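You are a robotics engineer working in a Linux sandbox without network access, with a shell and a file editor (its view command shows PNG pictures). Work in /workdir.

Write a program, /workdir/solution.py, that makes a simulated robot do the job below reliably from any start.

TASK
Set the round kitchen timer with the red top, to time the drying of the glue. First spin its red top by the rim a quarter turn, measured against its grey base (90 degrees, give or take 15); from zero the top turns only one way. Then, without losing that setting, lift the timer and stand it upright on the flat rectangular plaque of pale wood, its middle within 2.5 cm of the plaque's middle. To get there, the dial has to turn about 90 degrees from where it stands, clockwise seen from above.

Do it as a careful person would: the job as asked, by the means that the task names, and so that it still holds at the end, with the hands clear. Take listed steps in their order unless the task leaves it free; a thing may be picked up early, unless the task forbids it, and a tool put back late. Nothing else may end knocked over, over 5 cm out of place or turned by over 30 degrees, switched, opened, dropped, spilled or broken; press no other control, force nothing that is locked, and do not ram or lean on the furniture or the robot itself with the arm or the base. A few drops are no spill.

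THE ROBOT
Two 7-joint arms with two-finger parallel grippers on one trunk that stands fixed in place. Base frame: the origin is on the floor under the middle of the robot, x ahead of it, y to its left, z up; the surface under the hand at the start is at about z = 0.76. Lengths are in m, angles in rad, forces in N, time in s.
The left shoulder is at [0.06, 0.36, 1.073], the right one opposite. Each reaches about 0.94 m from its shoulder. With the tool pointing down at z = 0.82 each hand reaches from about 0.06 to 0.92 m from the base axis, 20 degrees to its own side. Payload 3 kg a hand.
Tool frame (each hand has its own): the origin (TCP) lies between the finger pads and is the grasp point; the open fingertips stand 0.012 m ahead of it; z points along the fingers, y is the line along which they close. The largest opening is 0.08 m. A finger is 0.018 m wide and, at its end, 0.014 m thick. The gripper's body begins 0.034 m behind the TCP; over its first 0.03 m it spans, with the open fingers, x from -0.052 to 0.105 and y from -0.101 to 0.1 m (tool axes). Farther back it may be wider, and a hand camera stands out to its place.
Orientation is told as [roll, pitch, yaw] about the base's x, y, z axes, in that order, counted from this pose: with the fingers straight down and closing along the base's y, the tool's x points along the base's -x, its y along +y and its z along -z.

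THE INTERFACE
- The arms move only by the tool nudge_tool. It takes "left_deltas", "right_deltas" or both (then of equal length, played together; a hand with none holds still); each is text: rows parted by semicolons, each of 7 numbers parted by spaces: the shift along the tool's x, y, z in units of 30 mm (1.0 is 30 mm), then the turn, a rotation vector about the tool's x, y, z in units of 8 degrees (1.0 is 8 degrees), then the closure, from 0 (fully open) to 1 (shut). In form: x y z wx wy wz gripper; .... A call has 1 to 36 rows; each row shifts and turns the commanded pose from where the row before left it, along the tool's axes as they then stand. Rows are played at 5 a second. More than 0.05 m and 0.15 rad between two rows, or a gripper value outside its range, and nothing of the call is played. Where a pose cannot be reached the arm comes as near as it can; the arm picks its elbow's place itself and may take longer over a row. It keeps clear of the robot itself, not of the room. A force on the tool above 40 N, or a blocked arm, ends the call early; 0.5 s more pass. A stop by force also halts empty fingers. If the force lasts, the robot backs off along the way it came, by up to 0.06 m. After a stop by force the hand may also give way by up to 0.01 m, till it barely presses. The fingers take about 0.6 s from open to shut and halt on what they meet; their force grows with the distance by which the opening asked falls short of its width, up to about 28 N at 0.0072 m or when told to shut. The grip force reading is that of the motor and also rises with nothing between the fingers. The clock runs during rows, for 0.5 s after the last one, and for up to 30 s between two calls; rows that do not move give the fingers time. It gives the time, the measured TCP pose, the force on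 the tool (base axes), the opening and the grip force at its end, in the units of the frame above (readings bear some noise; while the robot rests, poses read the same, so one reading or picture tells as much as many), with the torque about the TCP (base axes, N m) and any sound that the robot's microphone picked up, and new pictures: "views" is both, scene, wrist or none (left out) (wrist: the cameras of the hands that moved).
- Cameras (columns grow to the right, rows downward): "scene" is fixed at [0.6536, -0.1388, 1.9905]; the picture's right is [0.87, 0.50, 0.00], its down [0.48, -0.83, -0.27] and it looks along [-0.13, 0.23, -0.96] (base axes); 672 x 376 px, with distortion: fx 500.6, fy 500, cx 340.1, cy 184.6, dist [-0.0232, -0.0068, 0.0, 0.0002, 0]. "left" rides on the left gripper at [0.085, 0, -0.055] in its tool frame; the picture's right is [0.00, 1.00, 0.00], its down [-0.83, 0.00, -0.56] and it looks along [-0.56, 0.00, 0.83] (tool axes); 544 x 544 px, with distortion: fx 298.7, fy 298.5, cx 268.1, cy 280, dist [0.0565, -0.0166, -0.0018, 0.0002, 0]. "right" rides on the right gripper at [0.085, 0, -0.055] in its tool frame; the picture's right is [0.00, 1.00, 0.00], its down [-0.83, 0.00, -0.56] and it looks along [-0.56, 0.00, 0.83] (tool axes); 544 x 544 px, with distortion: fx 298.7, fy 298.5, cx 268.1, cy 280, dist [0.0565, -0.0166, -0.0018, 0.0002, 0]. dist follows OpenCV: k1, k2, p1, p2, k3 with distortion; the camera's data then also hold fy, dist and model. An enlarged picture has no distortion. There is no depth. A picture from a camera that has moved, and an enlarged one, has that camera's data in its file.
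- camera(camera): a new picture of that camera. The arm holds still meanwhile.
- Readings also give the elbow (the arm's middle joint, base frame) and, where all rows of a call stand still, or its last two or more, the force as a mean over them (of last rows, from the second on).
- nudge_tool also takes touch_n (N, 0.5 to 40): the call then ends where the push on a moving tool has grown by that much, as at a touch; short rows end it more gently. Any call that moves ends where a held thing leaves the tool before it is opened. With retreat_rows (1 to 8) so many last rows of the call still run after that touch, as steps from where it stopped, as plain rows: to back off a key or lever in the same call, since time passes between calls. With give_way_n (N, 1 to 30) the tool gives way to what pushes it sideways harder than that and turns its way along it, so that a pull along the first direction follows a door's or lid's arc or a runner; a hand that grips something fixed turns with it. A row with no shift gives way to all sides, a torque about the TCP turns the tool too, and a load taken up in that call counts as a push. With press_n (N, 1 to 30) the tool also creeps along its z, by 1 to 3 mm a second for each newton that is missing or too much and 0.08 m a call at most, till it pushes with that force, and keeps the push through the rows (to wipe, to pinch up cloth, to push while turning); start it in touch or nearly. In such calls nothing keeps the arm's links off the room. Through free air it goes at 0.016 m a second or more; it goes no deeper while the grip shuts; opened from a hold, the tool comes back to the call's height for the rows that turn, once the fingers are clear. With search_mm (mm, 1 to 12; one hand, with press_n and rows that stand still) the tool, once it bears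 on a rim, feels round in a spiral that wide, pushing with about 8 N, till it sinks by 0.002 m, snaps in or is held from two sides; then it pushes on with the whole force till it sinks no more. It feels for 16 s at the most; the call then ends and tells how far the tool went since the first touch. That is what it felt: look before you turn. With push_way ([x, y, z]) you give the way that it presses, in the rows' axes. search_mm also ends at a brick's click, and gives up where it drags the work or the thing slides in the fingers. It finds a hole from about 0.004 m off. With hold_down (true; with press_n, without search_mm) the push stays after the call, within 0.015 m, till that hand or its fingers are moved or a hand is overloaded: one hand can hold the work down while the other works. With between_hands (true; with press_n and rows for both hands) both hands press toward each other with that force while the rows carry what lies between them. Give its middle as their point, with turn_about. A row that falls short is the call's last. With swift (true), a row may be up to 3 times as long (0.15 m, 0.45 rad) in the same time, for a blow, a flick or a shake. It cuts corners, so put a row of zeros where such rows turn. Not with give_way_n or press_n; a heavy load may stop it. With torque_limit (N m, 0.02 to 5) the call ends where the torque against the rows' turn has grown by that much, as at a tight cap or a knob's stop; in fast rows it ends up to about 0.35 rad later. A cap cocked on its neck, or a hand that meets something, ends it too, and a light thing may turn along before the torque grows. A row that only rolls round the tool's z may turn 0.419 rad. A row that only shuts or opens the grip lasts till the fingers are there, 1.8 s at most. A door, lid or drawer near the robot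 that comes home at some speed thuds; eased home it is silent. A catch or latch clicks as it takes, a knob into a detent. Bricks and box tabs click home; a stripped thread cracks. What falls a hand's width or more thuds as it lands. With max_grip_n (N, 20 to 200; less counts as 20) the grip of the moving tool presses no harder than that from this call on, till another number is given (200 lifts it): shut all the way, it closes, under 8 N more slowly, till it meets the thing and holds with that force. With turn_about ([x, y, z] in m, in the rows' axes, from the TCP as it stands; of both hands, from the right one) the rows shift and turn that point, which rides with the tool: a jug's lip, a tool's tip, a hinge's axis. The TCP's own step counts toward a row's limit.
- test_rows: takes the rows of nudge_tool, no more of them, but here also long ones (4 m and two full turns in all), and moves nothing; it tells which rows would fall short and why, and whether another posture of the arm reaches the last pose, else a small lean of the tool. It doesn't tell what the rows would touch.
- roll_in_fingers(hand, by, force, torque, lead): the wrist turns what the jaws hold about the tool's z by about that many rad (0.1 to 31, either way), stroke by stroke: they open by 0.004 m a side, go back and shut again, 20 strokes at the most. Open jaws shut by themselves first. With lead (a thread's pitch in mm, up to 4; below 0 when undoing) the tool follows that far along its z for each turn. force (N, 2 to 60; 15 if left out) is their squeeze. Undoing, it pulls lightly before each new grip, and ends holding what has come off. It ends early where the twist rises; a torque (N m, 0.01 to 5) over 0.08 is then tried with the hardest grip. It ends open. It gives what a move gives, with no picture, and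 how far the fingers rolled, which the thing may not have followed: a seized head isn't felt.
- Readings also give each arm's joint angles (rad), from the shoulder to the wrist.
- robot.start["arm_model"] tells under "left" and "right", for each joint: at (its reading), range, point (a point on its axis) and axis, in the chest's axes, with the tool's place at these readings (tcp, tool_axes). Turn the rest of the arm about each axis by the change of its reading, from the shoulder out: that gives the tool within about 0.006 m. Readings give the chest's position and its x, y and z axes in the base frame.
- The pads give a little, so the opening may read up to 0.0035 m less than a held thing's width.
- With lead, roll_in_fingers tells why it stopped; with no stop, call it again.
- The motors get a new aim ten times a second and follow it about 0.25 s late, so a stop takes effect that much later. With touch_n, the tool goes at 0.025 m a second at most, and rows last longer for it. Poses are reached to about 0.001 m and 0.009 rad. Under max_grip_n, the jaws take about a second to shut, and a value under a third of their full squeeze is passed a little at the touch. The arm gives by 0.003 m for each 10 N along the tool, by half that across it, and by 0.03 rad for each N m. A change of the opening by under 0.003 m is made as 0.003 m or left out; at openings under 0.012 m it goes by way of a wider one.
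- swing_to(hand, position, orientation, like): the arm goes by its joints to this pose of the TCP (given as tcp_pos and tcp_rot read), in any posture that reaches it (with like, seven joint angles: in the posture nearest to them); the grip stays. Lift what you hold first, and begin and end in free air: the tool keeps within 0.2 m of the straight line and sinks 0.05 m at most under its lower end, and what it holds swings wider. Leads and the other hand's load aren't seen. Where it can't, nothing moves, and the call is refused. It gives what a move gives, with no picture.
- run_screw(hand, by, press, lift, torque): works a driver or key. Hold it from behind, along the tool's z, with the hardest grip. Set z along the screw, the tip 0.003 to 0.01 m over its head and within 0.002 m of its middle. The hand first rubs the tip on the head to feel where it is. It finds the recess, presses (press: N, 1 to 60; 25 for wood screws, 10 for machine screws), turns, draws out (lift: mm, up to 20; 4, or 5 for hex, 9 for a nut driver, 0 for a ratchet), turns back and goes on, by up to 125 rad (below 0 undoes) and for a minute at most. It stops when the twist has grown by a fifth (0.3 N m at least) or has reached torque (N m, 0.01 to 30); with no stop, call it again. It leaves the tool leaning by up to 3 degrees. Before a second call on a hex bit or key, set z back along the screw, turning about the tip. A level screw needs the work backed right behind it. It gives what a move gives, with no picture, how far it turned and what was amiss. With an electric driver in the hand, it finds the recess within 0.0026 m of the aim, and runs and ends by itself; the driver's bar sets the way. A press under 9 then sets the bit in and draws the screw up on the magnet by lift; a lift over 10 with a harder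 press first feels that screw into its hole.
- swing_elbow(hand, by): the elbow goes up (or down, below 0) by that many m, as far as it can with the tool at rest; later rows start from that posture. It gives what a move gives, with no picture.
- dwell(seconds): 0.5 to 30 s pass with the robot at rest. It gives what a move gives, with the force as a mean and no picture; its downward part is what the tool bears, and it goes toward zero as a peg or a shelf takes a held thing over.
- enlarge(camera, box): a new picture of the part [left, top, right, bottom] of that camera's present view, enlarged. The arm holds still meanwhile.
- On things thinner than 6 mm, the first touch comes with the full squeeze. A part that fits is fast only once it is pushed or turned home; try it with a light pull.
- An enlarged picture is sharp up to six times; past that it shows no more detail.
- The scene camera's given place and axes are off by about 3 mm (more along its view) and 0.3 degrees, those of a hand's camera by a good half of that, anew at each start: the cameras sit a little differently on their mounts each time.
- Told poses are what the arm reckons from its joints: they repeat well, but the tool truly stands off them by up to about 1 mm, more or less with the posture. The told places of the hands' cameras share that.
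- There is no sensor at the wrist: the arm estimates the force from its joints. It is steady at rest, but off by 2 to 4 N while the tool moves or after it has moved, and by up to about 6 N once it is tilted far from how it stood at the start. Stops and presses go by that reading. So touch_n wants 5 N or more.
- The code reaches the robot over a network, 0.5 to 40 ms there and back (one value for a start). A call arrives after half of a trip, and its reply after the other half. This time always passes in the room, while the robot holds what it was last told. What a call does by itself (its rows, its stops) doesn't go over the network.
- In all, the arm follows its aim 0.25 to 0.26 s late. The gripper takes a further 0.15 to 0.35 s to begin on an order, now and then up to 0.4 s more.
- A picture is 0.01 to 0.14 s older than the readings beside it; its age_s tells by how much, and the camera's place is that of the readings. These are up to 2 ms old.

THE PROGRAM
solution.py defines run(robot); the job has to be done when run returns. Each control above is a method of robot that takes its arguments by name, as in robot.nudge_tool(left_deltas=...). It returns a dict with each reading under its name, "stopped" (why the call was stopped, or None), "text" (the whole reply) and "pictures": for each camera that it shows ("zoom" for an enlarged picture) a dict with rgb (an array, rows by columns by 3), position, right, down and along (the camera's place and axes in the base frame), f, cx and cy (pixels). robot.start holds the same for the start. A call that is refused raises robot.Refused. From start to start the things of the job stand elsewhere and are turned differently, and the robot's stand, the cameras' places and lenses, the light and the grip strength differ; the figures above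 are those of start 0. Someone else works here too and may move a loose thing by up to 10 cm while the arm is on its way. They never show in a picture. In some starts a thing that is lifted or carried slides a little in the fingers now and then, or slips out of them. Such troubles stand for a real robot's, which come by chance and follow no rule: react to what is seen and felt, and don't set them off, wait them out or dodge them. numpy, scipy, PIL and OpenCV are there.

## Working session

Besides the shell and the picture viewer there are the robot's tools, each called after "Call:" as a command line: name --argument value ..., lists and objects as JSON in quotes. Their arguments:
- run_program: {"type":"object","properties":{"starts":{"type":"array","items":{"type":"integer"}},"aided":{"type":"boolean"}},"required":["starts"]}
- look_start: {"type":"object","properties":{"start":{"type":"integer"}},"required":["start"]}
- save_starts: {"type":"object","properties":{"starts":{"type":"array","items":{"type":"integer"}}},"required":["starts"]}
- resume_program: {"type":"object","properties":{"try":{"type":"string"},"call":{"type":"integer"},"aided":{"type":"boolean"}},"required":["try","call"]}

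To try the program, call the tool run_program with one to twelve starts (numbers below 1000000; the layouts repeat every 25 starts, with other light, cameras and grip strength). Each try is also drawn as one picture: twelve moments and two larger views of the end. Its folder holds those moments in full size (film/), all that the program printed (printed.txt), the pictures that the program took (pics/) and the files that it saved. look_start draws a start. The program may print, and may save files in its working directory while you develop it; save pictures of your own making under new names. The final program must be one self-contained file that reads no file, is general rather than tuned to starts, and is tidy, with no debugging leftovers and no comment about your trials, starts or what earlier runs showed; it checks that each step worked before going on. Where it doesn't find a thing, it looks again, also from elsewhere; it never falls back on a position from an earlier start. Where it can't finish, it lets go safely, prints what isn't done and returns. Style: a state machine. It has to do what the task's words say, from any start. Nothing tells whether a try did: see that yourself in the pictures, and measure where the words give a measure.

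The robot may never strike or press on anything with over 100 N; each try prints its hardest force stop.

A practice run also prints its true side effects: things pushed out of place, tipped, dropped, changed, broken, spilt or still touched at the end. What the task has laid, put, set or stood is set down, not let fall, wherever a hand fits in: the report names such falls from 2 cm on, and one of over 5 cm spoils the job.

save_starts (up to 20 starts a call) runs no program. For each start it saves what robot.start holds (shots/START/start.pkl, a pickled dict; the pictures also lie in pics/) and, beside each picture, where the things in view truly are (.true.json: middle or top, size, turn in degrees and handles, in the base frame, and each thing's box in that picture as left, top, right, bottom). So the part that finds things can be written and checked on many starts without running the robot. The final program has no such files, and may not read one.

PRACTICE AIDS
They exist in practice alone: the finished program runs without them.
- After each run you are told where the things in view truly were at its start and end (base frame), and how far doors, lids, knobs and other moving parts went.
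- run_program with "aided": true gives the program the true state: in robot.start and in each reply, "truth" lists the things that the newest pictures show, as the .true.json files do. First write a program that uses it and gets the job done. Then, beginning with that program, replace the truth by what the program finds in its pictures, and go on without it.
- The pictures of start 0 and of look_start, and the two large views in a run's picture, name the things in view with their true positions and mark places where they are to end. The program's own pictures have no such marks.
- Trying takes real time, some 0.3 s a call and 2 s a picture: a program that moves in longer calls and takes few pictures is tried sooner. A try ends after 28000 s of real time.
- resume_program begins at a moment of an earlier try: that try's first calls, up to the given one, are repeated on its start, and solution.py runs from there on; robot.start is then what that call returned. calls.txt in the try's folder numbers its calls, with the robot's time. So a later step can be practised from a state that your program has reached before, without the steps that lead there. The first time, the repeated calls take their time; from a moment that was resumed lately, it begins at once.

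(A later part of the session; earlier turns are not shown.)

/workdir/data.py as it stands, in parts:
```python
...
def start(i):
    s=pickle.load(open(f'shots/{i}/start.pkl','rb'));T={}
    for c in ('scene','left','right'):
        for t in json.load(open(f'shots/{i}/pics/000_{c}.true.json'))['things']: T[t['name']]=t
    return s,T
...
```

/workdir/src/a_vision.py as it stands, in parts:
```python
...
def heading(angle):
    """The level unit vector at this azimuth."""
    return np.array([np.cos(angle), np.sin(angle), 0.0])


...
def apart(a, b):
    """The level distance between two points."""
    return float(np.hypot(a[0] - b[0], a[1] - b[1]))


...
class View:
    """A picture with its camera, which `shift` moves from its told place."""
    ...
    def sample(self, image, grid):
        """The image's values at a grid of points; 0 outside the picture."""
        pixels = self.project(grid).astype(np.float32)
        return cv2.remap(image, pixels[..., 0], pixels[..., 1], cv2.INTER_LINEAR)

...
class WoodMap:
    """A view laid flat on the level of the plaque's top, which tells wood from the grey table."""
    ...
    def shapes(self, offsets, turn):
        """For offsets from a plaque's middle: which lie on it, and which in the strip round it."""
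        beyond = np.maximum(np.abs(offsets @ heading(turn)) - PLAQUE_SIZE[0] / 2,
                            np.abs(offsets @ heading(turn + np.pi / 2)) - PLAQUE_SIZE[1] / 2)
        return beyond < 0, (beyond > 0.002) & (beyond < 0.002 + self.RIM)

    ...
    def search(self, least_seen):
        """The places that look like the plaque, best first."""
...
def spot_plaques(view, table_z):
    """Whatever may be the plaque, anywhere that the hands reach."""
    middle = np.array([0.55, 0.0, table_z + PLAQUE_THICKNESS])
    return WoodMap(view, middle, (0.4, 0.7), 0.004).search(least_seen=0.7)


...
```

```bash
cd /workdir && cat src/a_vision.py && cat lib.py && ls . runs src
```

```text
"""Set the kitchen timer by a quarter turn, then stand it on the wooden plaque.

One hand grips the red top by its rim and turns it while it presses the timer onto the table,
so that the base stays behind. The hand camera then reads the scale against the index mark on
the base, and further strokes make up what is missing. The timer is carried low, gripped across
top and base together, and set down by touch. `Job` is the state machine that does this.
"""
from collections import Counter
from dataclasses import dataclass, field
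from enum import Enum, auto

import cv2
import numpy as np
from scipy.optimize import least_squares
from scipy.spatial.transform import Rotation

UP = np.array([0.0, 0.0, 1.0])
TABLE_Z = 0.76

# The timer; heights count from its foot.
RADIUS = 0.0312
CAP_PROFILE = ((RADIUS, 0.0505), (0.0285, 0.0574), (0.0200, 0.0615))  # (radius, height)
BODY_PROFILE = ((RADIUS, 0.0),) + CAP_PROFILE
CAP_HEIGHT = 0.056
SCALE_HEIGHTS = (0.0362, 0.0505)
MARK_HEIGHTS = (0.025, 0.031)

PLAQUE_SIZE = (0.12, 0.07)
PLAQUE_THICKNESS = 0.009


# ---------------------------------------------------------------------------- geometry

def wrap(angle):
    """The same angle between -pi and pi."""
    return (angle + np.pi) % (2 * np.pi) - np.pi


def heading(angle):
    """The level unit vector at this azimuth."""
    return np.array([np.cos(angle), np.sin(angle), 0.0])


def azimuth(vector):
    return float(np.arctan2(vector[1], vector[0]))


def apart(a, b):
    """The level distance between two points."""
    return float(np.hypot(a[0] - b[0], a[1] - b[1]))


def at_height(point, z):
    return np.array([point[0], point[1], z])


def leaning(lean):
    """The rotation matrix for a lean, which is a rotation vector about the base's x and y."""
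    return Rotation.from_rotvec([lean[0], lean[1], 0.0]).as_matrix()


def rings(profile, count=72):
    """Points on the circles of a turned profile."""
    angles = np.linspace(0, 2 * np.pi, count, endpoint=False)
    return np.vstack([np.column_stack([r * np.cos(angles), r * np.sin(angles), np.full(count, z)])
                      for r, z in profile])


CAP_POINTS = rings(CAP_PROFILE)
BODY_POINTS = rings(BODY_PROFILE)


@dataclass
class Timer:
    """Where the timer is: the middle of its foot, and how it leans."""
    foot: np.ndarray
    lean: np.ndarray = field(default_factory=lambda: np.zeros(2))

    @property
    def tilt(self):
        return float(np.linalg.norm(self.lean))

    def place(self, points):
        """Points of the timer in the base frame."""
        return self.foot + np.asarray(points) @ leaning(self.lean).T

    def on_axis(self, height):
        return self.place(UP * height)


@dataclass
class Plaque:
    """The middle of the plaque's top, the azimuth of its length, and how well it was seen."""
    middle: np.ndarray
    turn: float
    quality: float


class View:
    """A picture with its camera, which `shift` moves from its told place."""

    def __init__(self, picture, shift=0.0):
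        self.rgb = np.asarray(picture["rgb"])
        self.position = np.asarray(picture["position"], float) + shift
        self.axes = np.array([picture[name] for name in ("right", "down", "along")], float)
        self.focal = np.array([picture["f"], picture.get("fy", picture["f"])], float)
        self.centre = np.array([picture["cx"], picture["cy"]], float)
        self.dist = np.asarray(picture.get("dist", np.zeros(5)), float)
        self.size = np.array(self.rgb.shape[1::-1])
        self.open = np.ones(self.rgb.shape[:2], np.float32)  # 0 where something is in the way

    def project(self, points):
        """The pixels of points; those far out of view come to lie outside the picture."""
        local = (np.asarray(points) - self.position) @ self.axes.T
        x, y = (np.clip(local[..., i] / np.maximum(local[..., 2], 1e-4), -1.4, 1.4) for i in (0, 1))
        k1, k2, p1, p2, k3 = self.dist
        r2 = x * x + y * y
        radial = 1 + r2 * (k1 + r2 * (k2 + r2 * k3))
        bent = np.stack([x * radial + 2 * p1 * x * y + p2 * (r2 + 2 * x * x),
                         y * radial + 2 * p2 * x * y + p1 * (r2 + 2 * y * y)], -1)
        return bent * self.focal + self.centre

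    def point_at(self, pixel, z):
        """Where a pixel's ray meets the level z, or None."""
        bent = ((np.asarray(pixel, float) - self.centre) / self.focal).reshape(1, 1, 2)
        ray = np.append(cv2.undistortPoints(bent, np.eye(3), self.dist), 1.0) @ self.axes
        if ray[2] > -0.1 or z > self.position[2]:
            return None
        return self.position + ray * (z - self.position[2]) / ray[2]

    def pixels_per_metre(self, point):
        return self.focal[0] / max((point - self.position) @ self.axes[2], 0.02)

    def sample(self, image, grid):
        """The image's values at a grid of points; 0 outside the picture."""
        pixels = self.project(grid).astype(np.float32)
        return cv2.remap(image, pixels[..., 0], pixels[..., 1], cv2.INTER_LINEAR)

    def hide(self, points, margin=4):
        """Take what lies behind the hull of these points as unseen."""
        hull = cv2.convexHull(self.project(points).round().astype(np.int32))
        cv2.fillConvexPoly(self.open, hull, 0.0)
        cv2.polylines(self.open, [hull], True, 0.0, 2 * margin)

    def log_colour(self, blur=0.8):
        return np.log(cv2.GaussianBlur(self.rgb.astype(np.float32), (0, 0), blur) + 6)


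# ---------------------------------------------------------------------------- seeing the timer

def redness(view):
    """High on red; about zero on grey and on wood, in any light."""
    red, green, blue = cv2.split(view.log_colour())
    return red - green - np.abs(green - blue)


def red_outlines(view):
    """The convex outlines of the compact red patches, without thin stripes that hang on them."""
    count, labels, stats, _ = cv2.connectedComponentsWithStats((redness(view) > 0.35).astype(np.uint8))
    for label in range(1, count):
        area = stats[label, cv2.CC_STAT_AREA]
        if area < 40:
            continue
        width = max(3, int(0.07 * np.sqrt(area)) | 1)
        disc = cv2.getStructuringElement(cv2.MORPH_ELLIPSE, (width, width))
        patch = cv2.morphologyEx((labels == label).astype(np.uint8), cv2.MORPH_OPEN, disc)
        contours, _ = cv2.findContours(patch, cv2.RETR_EXTERNAL, cv2.CHAIN_APPROX_NONE)
        if contours:
            yield cv2.convexHull(max(contours, key=cv2.contourArea))[:, 0].astype(np.float32)


def spot_timer(view, table_z):
    """The red patch most like the timer's top, as (likeness, timer, outline), or None."""
    best = None
    for outline in red_outlines(view):
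        cap = view.point_at((outline.min(0) + outline.max(0)) / 2, table_z + CAP_HEIGHT)
        if cap is None or len(outline) < 5:
            continue
        timer = Timer(at_height(cap, table_z))
        model = cv2.convexHull(view.project(timer.place(CAP_POINTS)).astype(np.float32))
        shared = cv2.intersectConvexConvex(outline, model)[0]
        likeness = shared / (cv2.contourArea(outline) + cv2.contourArea(model) - shared)
        if likeness > 0.3 and (best is None or likeness > best[0]):
            best = (likeness, timer, outline)
    return best


def fit_cap(view, outline, guess, may_lean=False, near_side=False):
    """Fit the red top's shape to its outline; gives the timer and the typical misfit in m.

    With `near_side` only the edge toward the hand camera counts, as between the fingers the far
    edge is out of view or mirrors the hand.
    """
    angles = np.linspace(np.pi, 2 * np.pi, 40) if near_side else np.linspace(0, 2 * np.pi, 72, endpoint=False)
    ways = np.column_stack([np.cos(angles), np.sin(angles)])
    tips = outline[(outline @ ways.T).argmax(0)]
    whole = np.all((tips > 2) & (tips < view.size - 3), axis=1)
    if whole.mean() < 0.6:
        return guess, np.inf
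    ways, extent = ways[whole], (tips * ways).sum(1)[whole] + 0.3
    cap = guess.on_axis(CAP_HEIGHT)
    per_mm = view.pixels_per_metre(cap) / 1000

    def posed(x):
        lean = guess.lean + x[3:] / 30 if may_lean else guess.lean
        return Timer(cap + x[:3] / 1000 - leaning(lean) @ UP * CAP_HEIGHT, lean)

    def misfit(x):
        return ((view.project(posed(x).place(CAP_POINTS)) @ ways.T).max(0) - extent) / per_mm

    x = np.zeros(5 if may_lean else 3)
    for loss in ("soft_l1", "cauchy"):
        x = least_squares(misfit, x, loss=loss, f_scale=0.3, max_nfev=40).x
    return posed(x), float(np.percentile(np.abs(misfit(x)), 70)) / 1000


def measure_timer(view, guess):
    """The timer in a close view of its whole top, or None."""
    outline = max(red_outlines(view), key=cv2.contourArea, default=None)
    if outline is None:
        return None
    timer, misfit = fit_cap(view, outline, Timer(guess.foot))
    tilted, tilted_misfit = fit_cap(view, outline, timer, may_lean=True)
    if tilted.tilt > np.radians(4) and tilted_misfit < 0.5 * misfit:
        timer, misfit = tilted, tilted_misfit
    return timer if misfit < 0.0008 else None


def measure_between_fingers(view, guess):
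    """The timer where it is at or between the fingers, or None."""
    outline = max(red_outlines(view), key=cv2.contourArea, default=None)
    if outline is None:
        return None
    timer, misfit = fit_cap(view, outline, guess, near_side=True)
    return timer if misfit < 0.0015 else None


# ---------------------------------------------------------------------------- reading the dial

AZIMUTH_STEP = np.radians(0.5)
HEIGHT_STEP = 0.00025


def arc(x, y, rx, ry, start, end):
    return [(x + rx * np.cos(a), y + ry * np.sin(a)) for a in np.radians(np.linspace(start, end, 16))]


# Strokes of the numerals in a box from -1 to 1 each way. The scale has no number at 30 minutes.
NUMERALS = {
    "0": arc(0, 0, 1, 1, 0, 180) + arc(0, 0, 1, 1, 180, 360),
    "1": [(-0.9, 0.6), (0.1, 1), (0.1, -1), (-1.1, -1), (1.1, -1)],
    "2": arc(0, 0.5, 0.95, 0.5, 170, -35) + [(-1, -0.8), (-1, -1), (1.2, -1)],
    "4": [(0.6, -1.1), (0.6, 1), (-1.2, -0.5), (1.3, -0.5)],
    "5": [(1, 1), (-0.75, 1), (-0.85, 0.05)] + arc(0, -0.35, 1.05, 0.65, 135, -155),
}
NUMBERED_MINUTES = (0, 10, 20, 40, 50)


def draw_scale():
    """The scale's ink, unrolled counterclockwise from zero, with its top row first."""
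    fine = 8
    columns = round(2 * np.pi / AZIMUTH_STEP)
    rows = round((SCALE_HEIGHTS[1] - SCALE_HEIGHTS[0]) / HEIGHT_STEP)
    ink = np.zeros((rows * fine, columns * fine), np.uint8)

    def stroke(minute, points, width):
        along, height = np.array(points).T
        for lap in (0, 2 * np.pi):
            column = (np.radians(6 * minute) + lap + along / RADIUS) / AZIMUTH_STEP + 0.5
            pixels = np.column_stack([column, (SCALE_HEIGHTS[1] - height) / HEIGHT_STEP]) * fine
            cv2.polylines(ink, [pixels.round().astype(np.int32)], False, 255, round(width / HEIGHT_STEP * fine))

    for minute in range(60):
        top, width = (0.0414, 0.0004) if minute % 5 else (0.0430, 0.0006)
        stroke(minute, [(0, SCALE_HEIGHTS[0]), (0, top)], width)
    for minute in NUMBERED_MINUTES:
        number = str(minute)
        for place, numeral in enumerate(number):
            middle = (place - (len(number) - 1) / 2) * 0.0042
            stroke(minute, [(middle + 0.0013 * x, 0.0468 + 0.0023 * y) for x, y in NUMERALS[numeral]], 0.0009)
    return cv2.resize(ink, (columns, rows), interpolation=cv2.INTER_AREA).astype(np.float32) / 255


SCALE_INK = draw_scale()


def unroll(view, image, timer, angles, heights):
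    """The image on the timer's side, with a row for each height and a column for each azimuth."""
    angle, height = np.meshgrid(angles, heights)
    return view.sample(image, timer.place(np.stack([RADIUS * np.cos(angle), RADIUS * np.sin(angle), height], -1)))


def facing_angles(view, timer):
    """The azimuths on the timer's side that are turned toward the camera."""
    facing = azimuth(leaning(timer.lean).T @ (view.position - timer.foot))
    return facing + np.arange(-104, 105) * AZIMUTH_STEP


def find_zero(view, timer):
    """The azimuth of the scale's zero, or None where the scale can't be read."""
    slack = 4
    angles = facing_angles(view, timer)
    heights = SCALE_HEIGHTS[1] - (np.arange(slack, len(SCALE_INK) - slack) + 0.5) * HEIGHT_STEP
    band = unroll(view, view.rgb[..., 0].astype(np.float32), timer, angles, heights)
    paper = cv2.blur(cv2.morphologyEx(band, cv2.MORPH_CLOSE, np.ones((1, 15))), (9, 1)) + 1
    ink = cv2.GaussianBlur(1 - band / paper, (0, 0), 1.2)
    scale = cv2.GaussianBlur(np.hstack([SCALE_INK, SCALE_INK[:, :len(angles) - 1]]), (0, 0), 1.4)
    match = cv2.matchTemplate(scale, ink, cv2.TM_CCOEFF_NORMED).max(0)
    best = int(match.argmax())
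    rivals = np.abs(wrap((np.arange(len(match)) - best) * AZIMUTH_STEP)) > np.radians(9)
    if match[best] < 0.55 or match[best] - match[rivals].max() < 0.015:
        return None
    return wrap(angles[0] - best * AZIMUTH_STEP)


def find_mark(view, timer):
    """The azimuth of the red index mark on the base, or None where it is not in view."""
    angles = facing_angles(view, timer)
    strip = unroll(view, redness(view), timer, angles, np.linspace(*MARK_HEIGHTS, 12))
    level = np.median(strip, axis=0)
    level = np.convolve(level - np.median(level), np.ones(5) / 5, "same")
    red = np.flatnonzero(level > level.max() / 2)
    if level.max() < 0.25 or red[0] < 3 or red[-1] > len(angles) - 4:
        return None
    if (red[-1] - red[0]) * AZIMUTH_STEP > np.radians(10):
        return None
    return wrap(angles[red].mean())


# ---------------------------------------------------------------------------- seeing the plaque

class WoodMap:
    """A view laid flat on the level of the plaque's top, which tells wood from the grey table."""
    RIM = 0.014  # the width of the strip round the plaque that is to be free of wood

    def __init__(self, view, middle, half_sizes, step):
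        self.step = step
        xs, ys = (middle[i] + np.arange(-half_sizes[i], half_sizes[i], step) for i in (0, 1))
        x, y = np.meshgrid(xs, ys, indexing="ij")
        self.grid = np.stack([x, y, np.full_like(x, middle[2])], -1)
        blur = np.clip(0.5 * step * view.pixels_per_metre(middle), 0.8, 2.5)
        self.colour = view.sample(view.log_colour(blur), self.grid)
        seen = view.sample(view.open, self.grid) > 0.99
        outside = view.sample(np.ones_like(view.open), self.grid) <= 0.99
        red, green, blue = cv2.split(self.colour)
        yellow = (red + green) / 2 - blue
        grey = np.percentile(yellow[seen], 20) if seen.any() else 0.0
        wood = np.clip((yellow - grey - 0.10) / 0.12, 0, 1) * seen
        self.seen = seen & ~self.floor((wood > 0.3) | outside)
        self.wood = np.float32(wood * self.seen)

    def floor(self, wooden):
        """The wood that is too wide to be the plaque: the floor, seen past the table's edge."""
        radius = 0.65 * PLAQUE_SIZE[1] / self.step
        cores = cv2.distanceTransform(cv2.medianBlur(np.uint8(wooden), 3), cv2.DIST_L2, 5) > radius
        return wooden & (cv2.distanceTransform(np.uint8(~cores), cv2.DIST_L2, 5) < radius + 2)

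    def shapes(self, offsets, turn):
        """For offsets from a plaque's middle: which lie on it, and which in the strip round it."""
        beyond = np.maximum(np.abs(offsets @ heading(turn)) - PLAQUE_SIZE[0] / 2,
                            np.abs(offsets @ heading(turn + np.pi / 2)) - PLAQUE_SIZE[1] / 2)
        return beyond < 0, (beyond > 0.002) & (beyond < 0.002 + self.RIM)

    def scores(self, turn):
        """For a plaque at each grid point: the wood it explains, less what speaks against it."""
        half = int(0.095 / self.step)
        x, y = np.mgrid[-half:half + 1, -half:half + 1] * self.step
        inside, rim = self.shapes(np.stack([x, y, 0 * x], -1), turn)
        inside, rim = (np.float32(shape / shape.sum()) for shape in (inside, rim))
        wood = cv2.filter2D(self.wood, -1, 2 * inside - rim, borderType=cv2.BORDER_CONSTANT)
        return wood - cv2.filter2D(np.float32(self.seen), -1, inside, borderType=cv2.BORDER_CONSTANT)

    def judge(self, middle, turn, least_seen):
        """How well a plaque there agrees with what is seen of it, from 0 to 1."""
        inside, rim = self.shapes(self.grid - middle, turn)
        if min(self.seen[inside].mean(), 1.2 * self.seen[rim].mean()) < least_seen:
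            return 0.0
        inside, rim = inside & self.seen, rim & self.seen
        table = rim & (self.wood < 0.5)
        if not table.any():
            return 0.0
        red, green, blue = np.median(self.colour[inside], 0) - np.median(self.colour[table], 0)
        if not (green > 0.1 and 0.12 < green - blue < 0.36 and red - green < 0.18):  # pale wood, not cork
            return 0.0
        return float(self.wood[inside].mean() - self.wood[rim].mean())

    def search(self, least_seen):
        """The places that look like the plaque, best first."""
        turns = np.radians(np.arange(0, 180, 5))
        scores = np.array([self.scores(turn) for turn in turns])
        score, turn = scores.max(0), turns[scores.argmax(0)]
        found = []
        for _ in range(5):
            best = np.unravel_index(score.argmax(), score.shape)
            middle = self.grid[best]
            found.append(Plaque(middle, turn[best], self.judge(middle, turn[best], least_seen)))
            score[np.linalg.norm(self.grid - middle, axis=-1) < 0.07] = -np.inf
        return sorted((p for p in found if p.quality > 0.6), key=lambda p: -p.quality)

    def confirm(self, plaque):
        """The plaque, if the part that is in view lies about as it did; else None."""
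        turns = plaque.turn + np.radians(np.arange(-12, 13, 3))
        away = np.linalg.norm(self.grid - plaque.middle, axis=-1)
        scores = np.array([self.scores(turn) for turn in turns]) - np.where(away < 0.014, 2 * away, np.inf)
        turn, row, column = np.unravel_index(scores.argmax(), scores.shape)
        middle = self.grid[row, column]
        quality = self.judge(middle, turns[turn], least_seen=0.08)
        return Plaque(middle, turns[turn], quality) if quality > 0.72 else None


def spot_plaques(view, table_z):
    """Whatever may be the plaque, anywhere that the hands reach."""
    middle = np.array([0.55, 0.0, table_z + PLAQUE_THICKNESS])
    return WoodMap(view, middle, (0.4, 0.7), 0.004).search(least_seen=0.7)


def close_map(view, plaque):
    """A fine map of the surroundings of where the plaque was last seen."""
    return WoodMap(view, plaque.middle, (0.22, 0.22), 0.002)
import numpy as np, cv2
from scipy.spatial.transform import Rotation as Rot
R0=np.diag([-1.,1.,-1.])
def tool_R(rpy): return Rot.from_euler('xyz',rpy).as_matrix()@R0
def rpy_of(R): return Rot.from_matrix(R@R0.T).as_euler('xyz')
def project(pic,P):
    P=np.atleast_2d(P)-pic['position']
    z=P@pic['along']; x=P@pic['right']/z; y=P@pic['down']/z
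    d=pic.get('dist')
    if d is not None:
        k1,k2,p1,p2,k3=d; r2=x*x+y*y; s=1+k1*r2+k2*r2**2+k3*r2**3
        x,y=x*s+2*p1*x*y+p2*(r2+2*x*x), y*s+p1*(r2+2*y*y)+2*p2*x*y
    return np.stack([pic['f']*x+pic['cx'],pic.get('fy',pic['f'])*y+pic['cy']],-1)
class Arm:
    def __init__(s,robot,hand):
        s.r=robot;s.h=hand;s.last=robot.start;s.g=0
        s.p=np.array(robot.start[hand+'_tcp_pos']);s.R=tool_R(robot.start[hand+'_tcp_rot'])
    def rows(s,p,R,g=None,step=0.04,rstep=0.12,n=None):
        g=s.g if g is None else g
        rv=Rot.from_matrix(s.R.T@R).as_rotvec()
        n=n or max(1,int(np.ceil(max(np.linalg.norm(p-s.p)/step,np.linalg.norm(rv)/rstep))))
        out=[];Rc=s.R
        for i in range(n):
            d=Rc.T@(p-s.p)/n
            out.append(' '.join('%.5f'%v for v in [*(d/0.03),*(rv/n/np.radians(8)),g]))
            Rc=Rc@Rot.from_rotvec(rv/n).as_matrix()
        return out
    def go(s,p,R=None,g=None,step=0.04,rstep=0.12,n=None,hold=0,**kw):
        p=np.array(p,float);R=s.R if R is None else R
        rows=s.rows(p,R,g,step,rstep,n)
        if g is not None:s.g=g
        rows+=['0 0 0 0 0 0 %.4f'%s.g]*hold
        while rows:
            o=s.r.nudge_tool(**{s.h+'_deltas':';'.join(rows[:36])},**kw);rows=rows[36:]
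            if o['stopped']:break
        s.last=o
        s.p=np.array(o[s.h+'_tcp_pos']);s.R=tool_R(o[s.h+'_tcp_rot'])
        print(s.h,'t%.1f'%o['time'],'err',np.round(s.p-p,4),'p',s.p,o[s.h+'_tcp_rot'],'F',o[s.h+'_contact_force'],'T',o[s.h+'_wrist_torque'],'gap',o[s.h+'_finger_gap'],o[s.h+'_gripper_force'],o['stopped'])
        return o
def truth(o,name):
    tr=o['truth']
    return [t for t in (tr['things'] if isinstance(tr,dict) else tr) if t['name']==name][0]
def zoom(robot,cam,c,half=0.05):
    o=robot.camera(camera=cam);pic=o['pictures'][cam]
    uv=project(pic,c)[0];d=np.linalg.norm(c-pic['position']);h=pic['f']*half/d
    H,W=pic['rgb'].shape[:2]
    return robot.enlarge(camera=cam,box=[int(max(0,uv[0]-h)),int(max(0,uv[1]-h)),int(min(W,uv[0]+h)),int(min(H,uv[1]+h))])
def show(o):
    print('   truth',[(t['name'],t['centre'],t.get('yaw'),t.get('now'),t.get('tilt')) for t in o.get('truth',[]) if t['name'] in('dial','kitchen timer','wooden plaque')])
.:
cal.py
col.py
data.py
e1.py
lib.py
mk.sh
pics
runs
sheet.py
shots
solution.py
src
start0
tab.py
tv.py
tv2.py
tv3.py
v.py

runs:
003_start0
004_start0
005_start0
005_start2
006_start0
006_start2
006_start5
007_start0
007_start5
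007_start7
008_start0
008_start13
008_start16
008_start19

src:
a_vision.py
```

```bash
cd /workdir && cat e1.py && cat tv.py && cat tv3.py && cat data.py && cat mk.sh
```

```text
import io,contextlib,pickle
def run(robot):
    rec=[]
    def keep(tag,o):
        rec.append((tag,o))
    L=Arm(robot,'left');Rr=Arm(robot,'right')
    with contextlib.redirect_stdout(io.StringIO()):
        c=np.array(truth(robot.start,'kitchen timer')['centre']);pq=np.array(truth(robot.start,'wooden plaque')['centre'])
        L.go([0.33,0.5,1.1],tool_R([0,0,-0.8]),views='wrist');keep('park',L.last)
        Rr.go([0.33,-0.5,1.1],tool_R([0,0,0.8]),views='both');keep('park',Rr.last)
        A,s=(L,1) if c[1]+pq[1]>0 else (Rr,-1)
        az=lambda p:np.arctan2(p[1]-0.36*s,p[0]-0.06)
        o=A.go([pq[0],pq[1],0.95],tool_R([0,0,az(pq)]),views='wrist');keep('plaque',o)
        o=A.go([c[0],c[1],0.92],tool_R([0,0,az(c)]),views='wrist');keep('high',o)
        for rel in (1.8,0.8,-0.2,-1.2,-2.3,-3.4):
            for k in range(2):
                o=A.go([c[0],c[1],0.855],tool_R([0,0,az(c)+s*rel]),hold=1,views='wrist')
                c2=np.array(truth(o,'kitchen timer')['centre'])
                if np.linalg.norm(c2-c)<0.003:break
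                c=c2
            keep('hover',o);keep('zoom',zoom(robot,A.h,c+[0,0,0.02]))
        A.go([c[0],c[1],0.855],tool_R([0,0,az(c)-s*1.5]))
        A.go([c[0],c[1],0.855],tool_R([0,0,az(c)]))
        for k in range(3):
            o=A.go([c[0],c[1],0.813],step=0.02,hold=1,views='wrist')
            c2=np.array(truth(o,'kitchen timer')['centre'])
            if np.linalg.norm(c2-c)<0.003:break
            c=c2;A.go(A.p+[0,0,0.045]);A.go([c[0],c[1],0.855])
        keep('grip',o)
    o=A.go([c[0],c[1],0.795],step=0.01,hold=1,views='wrist');keep('deep',o);show(o)
    o=A.go(A.p,g=1,views='wrist');keep('shut',o)
    o=A.go(A.p+[0,0,0.03],step=0.015,views='wrist');keep('lift',o);show(o)
    pq=np.array(truth(robot.camera(camera='scene'),'wooden plaque')['centre'])
    o=A.go([(pq[0]+c[0])/2,(pq[1]+c[1])/2,0.825],step=0.025,views='wrist');keep('carry',o);show(o)
    o=A.go([pq[0],pq[1],0.825],step=0.025,views='both');keep('over',o);show(o)
    o=A.go([pq[0],pq[1],0.798],step=0.004,touch_n=6,views='wrist');keep('down',o);show(o)
    o=A.go(A.p,g=0,views='wrist');keep('open',o);show(o)
    o=A.go(A.p+[0,0,0.06],step=0.02,views='wrist');keep('up',o);show(o)
    o=A.go(A.p+[0,0,0.08],views='both');keep('end',o);show(o)
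    pickle.dump(rec,open('rec.pkl','wb'))
import time,sys
from data import start,pickle,truth
exec(open('src/a_vision.py').read())
np.set_printoptions(precision=1,suppress=True,linewidth=200)
for i in range(40):
    s,T=start(i);line=f'{i:2d}'
    for c,p in s['pictures'].items():
        v=View(p);t=spot_timer(v,0.76)
        line+=f' |{c[0]} T '+('-      ' if t is None else '%.2f %3d'%(t[0],1000*apart(t[1].foot,T['kitchen timer']['centre'])))
        t0=time.time();P=spot_plaques(v,0.76)
        line+=' P '+','.join('%.2f %d'%(q.quality,1000*apart(q.middle,T['wooden plaque']['centre'])) for q in P).ljust(9)
    print(line,'%.2f'%(time.time()-t0))
import time,sys
from data import start,pickle,truth
src=open('src/a_vision.py').read().replace("    if match[best] < 0.55","    global DBG;DBG='%.2f %.3f'%(match[best],match[best]-match[rivals].max())\n    if match[best] < 0.55")
exec(src)
np.set_printoptions(precision=1,suppress=True,linewidth=200)
for i in (0,13,16,19):
    for tag,o in pickle.load(open(f'runs/008_start{i}/rec.pkl','rb')):
        for c,p in o['pictures'].items():
            if c=='scene' or tag in('park','hover','open','shut'):continue
            v=View(p);line=f'{i} {tag} '
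            try:t=truth(o,'kitchen timer')
            except IndexError:t=None
            if t and tag!='plaque':
                foot=np.array(t['centre'])-[0,0,0.017];g=Timer(foot+[0.003,-0.003,0.002]);t0=time.time()
                m=measure_timer(v,g) if tag in('zoom','high','up','end') else measure_between_fingers(v,g)
                line+=' T '+('None' if m is None else f'{(m.foot-foot)*1000} tilt {np.degrees(m.tilt):.1f}')+' %.2fs'%(time.time()-t0)
                if m is not None and tag in('zoom','grip','up'):
                    z=find_zero(v,m);k=find_mark(v,m);a=np.radians(t['yaw']-90)
                    line+=f" rel {np.degrees(wrap(azimuth(v.position-foot)-a)):.0f} zero {None if z is None else round(np.degrees(wrap(z-a)),1)} ({DBG}) mark {None if k is None else round(np.degrees(wrap(k-a)),1)}"
                if m is not None:v.hide(m.place(BODY_POINTS))
            if tag in('plaque','over','down','up','end'):
                pq=np.array(truth(o,'wooden plaque')['centre'][:2]+[0.769]);t0=time.time()
                pr=Plaque(pq+[0.004,0.004,0],np.radians(truth(o,'wooden plaque')['yaw']+3),1);w=close_map(v,pr);q=w.confirm(pr);S=w.search(0.7);S2=w.search(0.25)
                line+=' S '+str([('%.2f %d'%(x.quality,1000*apart(x.middle,pq))) for x in S])+str([('%.2f %d'%(x.quality,1000*apart(x.middle,pq))) for x in S2])
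                line+=' P '+('None' if q is None else f'{(q.middle-pq)[:2]*1000} q {q.quality:.2f}')+' %.2fs'%(time.time()-t0)
            if ' P ' in line:print(line)
import pickle,json,glob,numpy as np,cv2
from lib import *
def start(i):
    s=pickle.load(open(f'shots/{i}/start.pkl','rb'));T={}
    for c in ('scene','left','right'):
        for t in json.load(open(f'shots/{i}/pics/000_{c}.true.json'))['things']: T[t['name']]=t
    return s,T
def load(path):
    p=json.load(open(path[:-4]+'.json'))
    p={k:(np.array(v) if isinstance(v,list) else v) for k,v in p.items()}
    p['rgb']=cv2.imread(path)[...,::-1].copy();return p
#!/bin/bash
cat lib.py $1 > solution.py
```

View /workdir/start0/pics/000_scene.png

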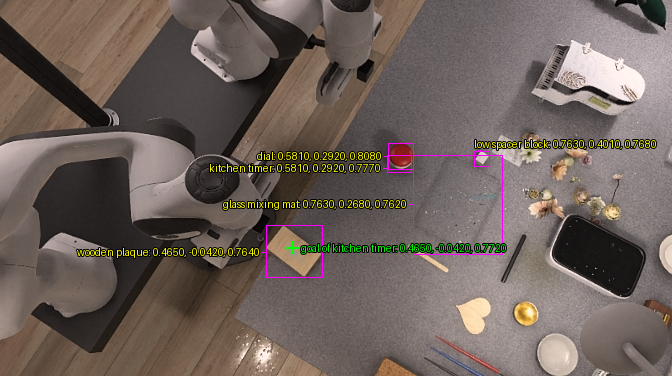

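```bash
cd /workdir && python3 tv.py 2>&1 | tail -42; cat sheet.py; ls runs/008_start0 runs/008_start0/pics; cat runs/007_start0/printed.txt | cut -c1-260 | tail -40
```

```text
 0 |s T 0.90   7 P 0.83 481,0.64 7 |r T 0.49  23 P           |l T 0.85   8 P           0.22
 1 |s T 0.94   1 P 0.83 2    |r T -       P           |l T -       P           0.23
 2 |s T 0.91   6 P 0.94 1,0.73 413 |r T -       P 0.95 1,0.68 410 |l T 0.90   0 P 0.80 418  0.24
 3 |s T 0.94   2 P 0.92 5    |r T -       P 0.93 1    |l T -       P           0.24
 4 |s T 0.97   5 P 0.93 7,0.66 709 |r T 0.59  13 P 0.93 3    |l T -       P           0.24
 5 |s T 0.94   3 P 0.90 8,0.74 393 |r T -       P 0.93 1,0.61 390 |l T 0.83   4 P           0.23
 6 |s T 0.78   8 P 0.83 4    |r T -       P 0.95 3    |l T 0.82   5 P           0.22
 7 |s T 0.94   1 P 0.91 2,0.76 306 |r T -       P 0.91 2,0.73 302 |l T 0.83   5 P           0.22
 8 |s T 0.94   1 P 0.90 2,0.68 470 |r T -       P 0.94 6    |l T -       P           0.23
 9 |s T 0.94   5 P 0.95 5    |r T -       P           |l T -       P 0.73 384  0.23
10 |s T 0.87   4 P 0.91 5    |r T -       P 0.95 5    |l T 0.83   5 P           0.24
11 |s T 0.97   4 P 0.95 4,0.68 122 |r T -       P           |l T -       P           0.24
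12 |s T 0.90   0 P 0.93 2    |r T -       P           |l T -       P           0.24
13 |s T 0.91   3 P 0.93 3    |r T -       P           |l T 0.84   4 P           0.24
14 |s T 0.92   5 P 0.93 5    |r T -       P           |l T -       P           0.24
15 |s T 0.96   5 P 0.92 2    |r T -       P           |l T 0.83   4 P           0.24
16 |s T 0.92   8 P 0.84 9    |r T -       P 0.60 444  |l T 0.83   7 P 0.74 708  0.23
17 |s T 0.90   4 P 0.95 3    |r T -       P 0.93 3    |l T 0.83   6 P           0.24
18 |s T 0.93   8 P 0.91 7,0.79 377 |r T 0.82   7 P 0.95 6,0.64 371 |l T 0.84   1 P 0.80 369  0.24
19 |s T 0.92  12 P 0.91 15   |r T -       P           |l T 0.82   2 P           0.24
20 |s T 0.95   5 P 0.79 4,0.63 363 |r T -       P 0.95 1    |l T 0.86   3 P           0.25
21 |s T 0.98   8 P 0.94 9    |r T 0.50  19 P 0.93 2    |l T 0.84   3 P 0.92 7,0.79 620 0.24
22 |s T 0.86  15 P 0.78 11   |r T -       P 0.93 1    |l T 0.84   5 P 0.74 397  0.24
23 |s T 0.93   3 P 0.82 1    |r T 0.82   5 P 0.96 4    |l T 0.74   8 P 0.72 452  0.24
24 |s T 0.92   4 P 0.93 7,0.63 290 |r T -       P           |l T -       P           0.24
25 |s T 0.91   3 P 0.92 2,0.71 688 |r T -       P 0.70 470  |l T 0.83   6 P           0.24
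26 |s T 0.93   0 P 0.91 2    |r T -       P           |l T 0.85   4 P 0.63 612  0.25
27 |s T 0.96   1 P 0.93 2    |r T -       P 0.92 1    |l T 0.86   4 P           0.24
28 |s T 0.89   6 P 0.90 8    |r T 0.68  10 P 0.89 6    |l T -       P           0.24
29 |s T 0.94   4 P 0.92 5    |r T -       P 0.94 5    |l T 0.83   4 P           0.24
30 |s T 0.87   4 P 0.73 8,0.70 399 |r T -       P 0.95 2,0.60 390 |l T 0.83   5 P           0.24
31 |s T 0.94   2 P 0.85 5,0.75 673 |r T -       P 0.92 1    |l T 0.84   6 P           0.23
32 |s T 0.94   2 P 0.91 3,0.68 306,0.66 480 |r T -       P 0.91 2,0.66 305 |l T 0.83   3 P           0.24
33 |s T 0.93   3 P 0.91 8    |r T -       P 0.93 2    |l T 0.89   4 P           0.24
34 |s T 0.90  11 P 0.81 387,0.71 13 |r T -       P 0.61 378  |l T 0.52  16 P 0.96 3    0.24
35 |s T 0.93   4 P 0.92 4,0.81 340,0.67 441 |r T 0.82   8 P 0.90 3,0.65 321 |l T 0.87   2 P           0.25
36 |s T 0.88   3 P 0.95 4    |r T -       P           |l T 0.83   3 P           0.23
37 |s T 0.85   7 P 0.93 4    |r T 0.83   4 P 0.73 469  |l T 0.61  10 P           0.24
38 |s T 0.93   0 P 0.86 4    |r T -       P           |l T 0.85   5 P           0.23
39 |s T 0.92   6 P 0.94 6    |r T -       P           |l T 0.82   4 P 0.60 750  0.23
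import sys
from PIL import Image, ImageDraw
def sheet(files,out,cols=3,size=None,label=True):
    ims=[Image.open(f).convert('RGB') for f in files]
    if size: ims=[i.resize((size,int(size*i.height/i.width))) for i in ims]
    w=max(i.width for i in ims);h=max(i.height for i in ims)
    W=Image.new('RGB',(w*min(cols,len(ims)),h*((len(ims)+cols-1)//cols)))
    for k,i in enumerate(ims):
        if label: ImageDraw.Draw(i).text((3,3),files[k][-34:],fill=(255,255,0))
        W.paste(i,(w*(k%cols),h*(k//cols)))
    W.save(out)
if __name__=='__main__':
    sheet(sys.argv[4:],sys.argv[1],int(sys.argv[2]),int(sys.argv[3]) or None)
runs/008_start0:
calls.txt
film
film.png
pics
printed.txt
rec.pkl
solution.py

runs/008_start0/pics:
000_left.json
000_left.png
000_right.json
000_right.png
000_scene.json
000_scene.png
001_left.json
001_left.png
002_right.json
002_right.png
002_scene.json
002_scene.png
003_left.json
003_left.png
004_left.json
004_left.png
006_left.json
006_left.png
007_left.json
007_left.png
008_zoom.json
008_zoom.png
009_left.json
009_left.png
011_left.json
011_left.png
012_zoom.json
012_zoom.png
013_left.json
013_left.png
014_left.json
014_left.png
015_zoom.json
015_zoom.png
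016_left.json
016_left.png
018_left.json
018_left.png
019_zoom.json
019_zoom.png
020_left.json
020_left.png
021_left.json
021_left.png
022_zoom.json
022_zoom.png
023_left.json
023_left.png
025_left.json
025_left.png
026_zoom.json
026_zoom.png
030_left.json
030_left.png
031_left.json
031_left.png
032_left.json
032_left.png
033_left.json
033_left.png
035_scene.json
035_scene.png
036_left.json
036_left.png
037_left.json
037_left.png
037_scene.json
037_scene.png
038_left.json
038_left.png
039_left.json
039_left.png
040_left.json
040_left.png
041_left.json
041_left.png
041_scene.json
041_scene.png
press 18 step 0.02 t 17.2 dial 0.0 base -3.0 F [-4.4, -7.0, 18.7] z [0.5821, 0.2877, 0.7716] grip 21.5 None
press 18 step 0.06 t 21.7 dial 0.2 base -1.0 F [-10.1, -7.7, 18.4] z [0.5802, 0.2875, 0.7719] grip 21.4 None
press 18 step 0.14 t 25.1 dial 0.2 base -5.0 F [-7.2, -4.7, 18.2] z [0.5808, 0.2879, 0.7717] grip 21.4 None
press 18 step 0.3 t 28.2 dial -0.4 base -16.0 F [-11.2, -1.8, 17.5] z [0.5801, 0.2895, 0.7718] grip 21.9 None
press 27 step 0.02 t 36.2 dial 0.0 base 0.0 F [-7.9, -4.9, 26.2] z [0.581, 0.2887, 0.772] grip 21.9 None
press 27 step 0.06 t 40.7 dial 0.0 base 0.0 F [-7.5, -6.4, 26.1] z [0.5806, 0.2876, 0.772] grip 22.2 None
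press 27 step 0.14 t 44.2 dial 0.0 base 0.0 F [-11.2, -8.7, 29.3] z [0.58, 0.2867, 0.7722] grip 21.8 None
press 27 step 0.3 t 47.3 dial 0.0 base 0.0 F [-2.0, 0.0, 4.6] z [0.5802, 0.2875, 0.7718] grip 21.7 stopped in row 2 (left hand): the force on the tool passed its limit at 40 N (the readings are from after the stop); the commanded pose is now the measured one
```

```bash
cd /workdir && cat > tv4.py <<'E'
import time,sys
from data import start,pickle,truth
exec(open('src/a_vision.py').read())
ims=[]
for i in range(40):
    s,T=start(i)
    for c,p in s['pictures'].items():
        v=View(p)
        for q in spot_plaques(v,0.76):
            d=apart(q.middle,T['wooden plaque']['centre'])
            if d>0.03 or q.quality<0.8:
                a,b=np.meshgrid(np.arange(-0.1,0.1,0.00125),np.arange(-0.075,0.075,0.00125))
                g=q.middle+a[...,None]*heading(q.turn)+b[...,None]*heading(q.turn+np.pi/2)
                im=v.sample(v.rgb,g)[...,::-1].copy()
                cv2.rectangle(im,(32,32),(128,88),(0,255,0) if d<0.03 else (0,0,255),1)
                cv2.putText(im,f'{i}{c[0]} {q.quality:.2f}',(2,12),0,0.4,(0,255,255))
                ims.append(im)
while len(ims)%8:ims.append(ims[0]*0)
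cv2.imwrite('pics/cand.png',np.vstack([np.hstack(ims[k:k+8]) for k in range(0,len(ims),8)]))
E
python3 tv4.py
```

```text
(no output)
```

View /workdir/pics/cand.png

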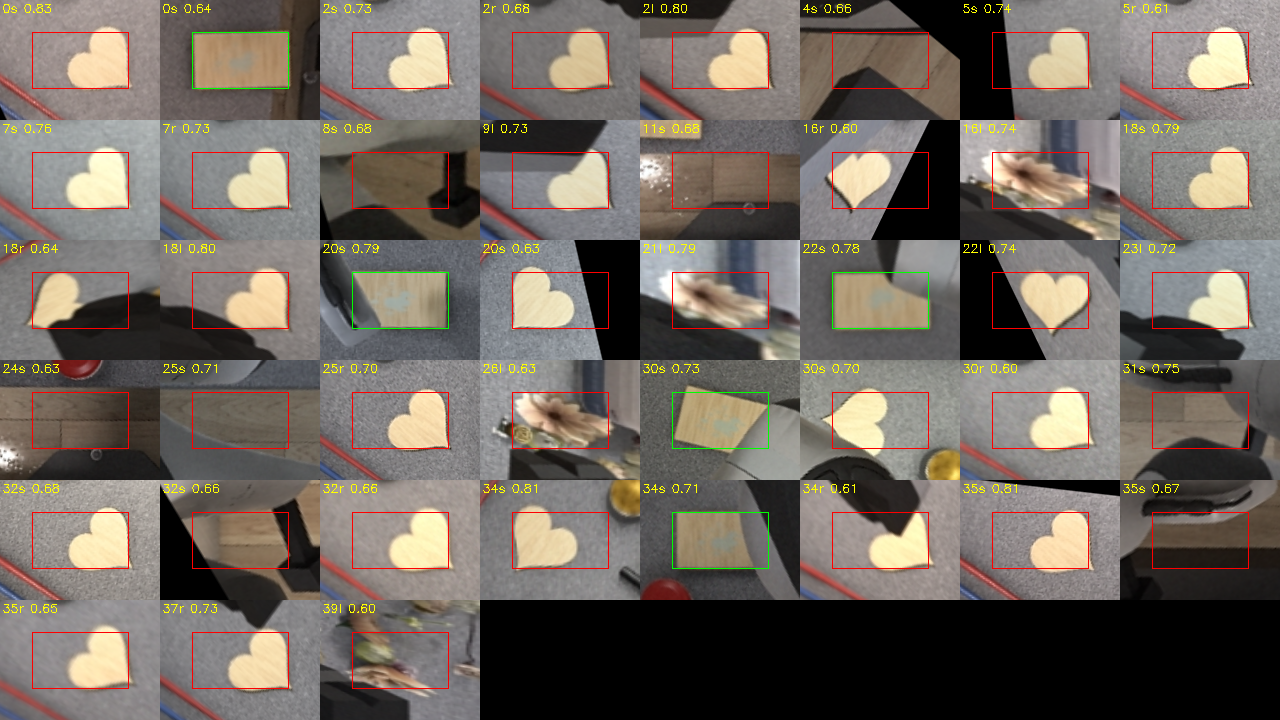

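```bash
cd /workdir && cat > tv5.py <<'E'
from data import start,pickle,truth
exec(open('src/a_vision.py').read())
ims=[]
for i in (0,35,34):
    s,T=start(i);v=View(s['pictures']['scene'])
    w=WoodMap(v,np.array([0.55,0,0.769]),(0.4,0.7),0.004)
    a=v.sample(v.rgb,w.grid)[...,::-1].copy()
    b=np.dstack([w.wood*255,w.wood*255,np.maximum(w.wood*255,~w.seen*100)]).astype(np.uint8)
    for q in w.search(0.7):
        ins,rim=w.shapes(w.grid-q.middle,q.turn);print(i,q,w.seen[ins].mean(),w.wood[ins].mean(),w.wood[rim].mean(),ins.sum())
        b[rim,1]=128
    ims.append(np.hstack([a,b]))
cv2.imwrite('pics/wm.png',cv2.resize(np.vstack(ims),None,fx=1.6,fy=1.6))
E
python3 tv5.py
```

```text
0 Plaque(middle=array([0.942, 0.024, 0.769]), turn=np.float64(2.530727415391778), quality=0.8283236622810364) 1.0 0.84577554 0.017451895 293
0 Plaque(middle=array([ 0.47 , -0.048,  0.769]), turn=np.float64(3.0543261909900767), quality=0.6428641080856323) 1.0 0.9729808 0.33011666 523
35 Plaque(middle=array([ 0.654, -0.14 ,  0.769]), turn=np.float64(2.356194490192345), quality=0.917888343334198) 1.0 0.96807647 0.050188128 537
35 Plaque(middle=array([0.946, 0.028, 0.769]), turn=np.float64(2.530727415391778), quality=0.8141783475875854) 1.0 0.8362619 0.022083597 272
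35 Plaque(middle=array([ 0.214, -0.208,  0.769]), turn=np.float64(1.5707963267948966), quality=0.6704233884811401) 0.9939148073022313 0.77792776 0.09656321 493
34 Plaque(middle=array([0.946, 0.012, 0.769]), turn=np.float64(0.9599310885968813), quality=0.8111257553100586) 1.0 0.8132425 0.0021167537 277
34 Plaque(middle=array([0.574, 0.052, 0.769]), turn=np.float64(1.5707963267948966), quality=0.7088349461555481) 1.0 0.7211641 0.012329153 493
```

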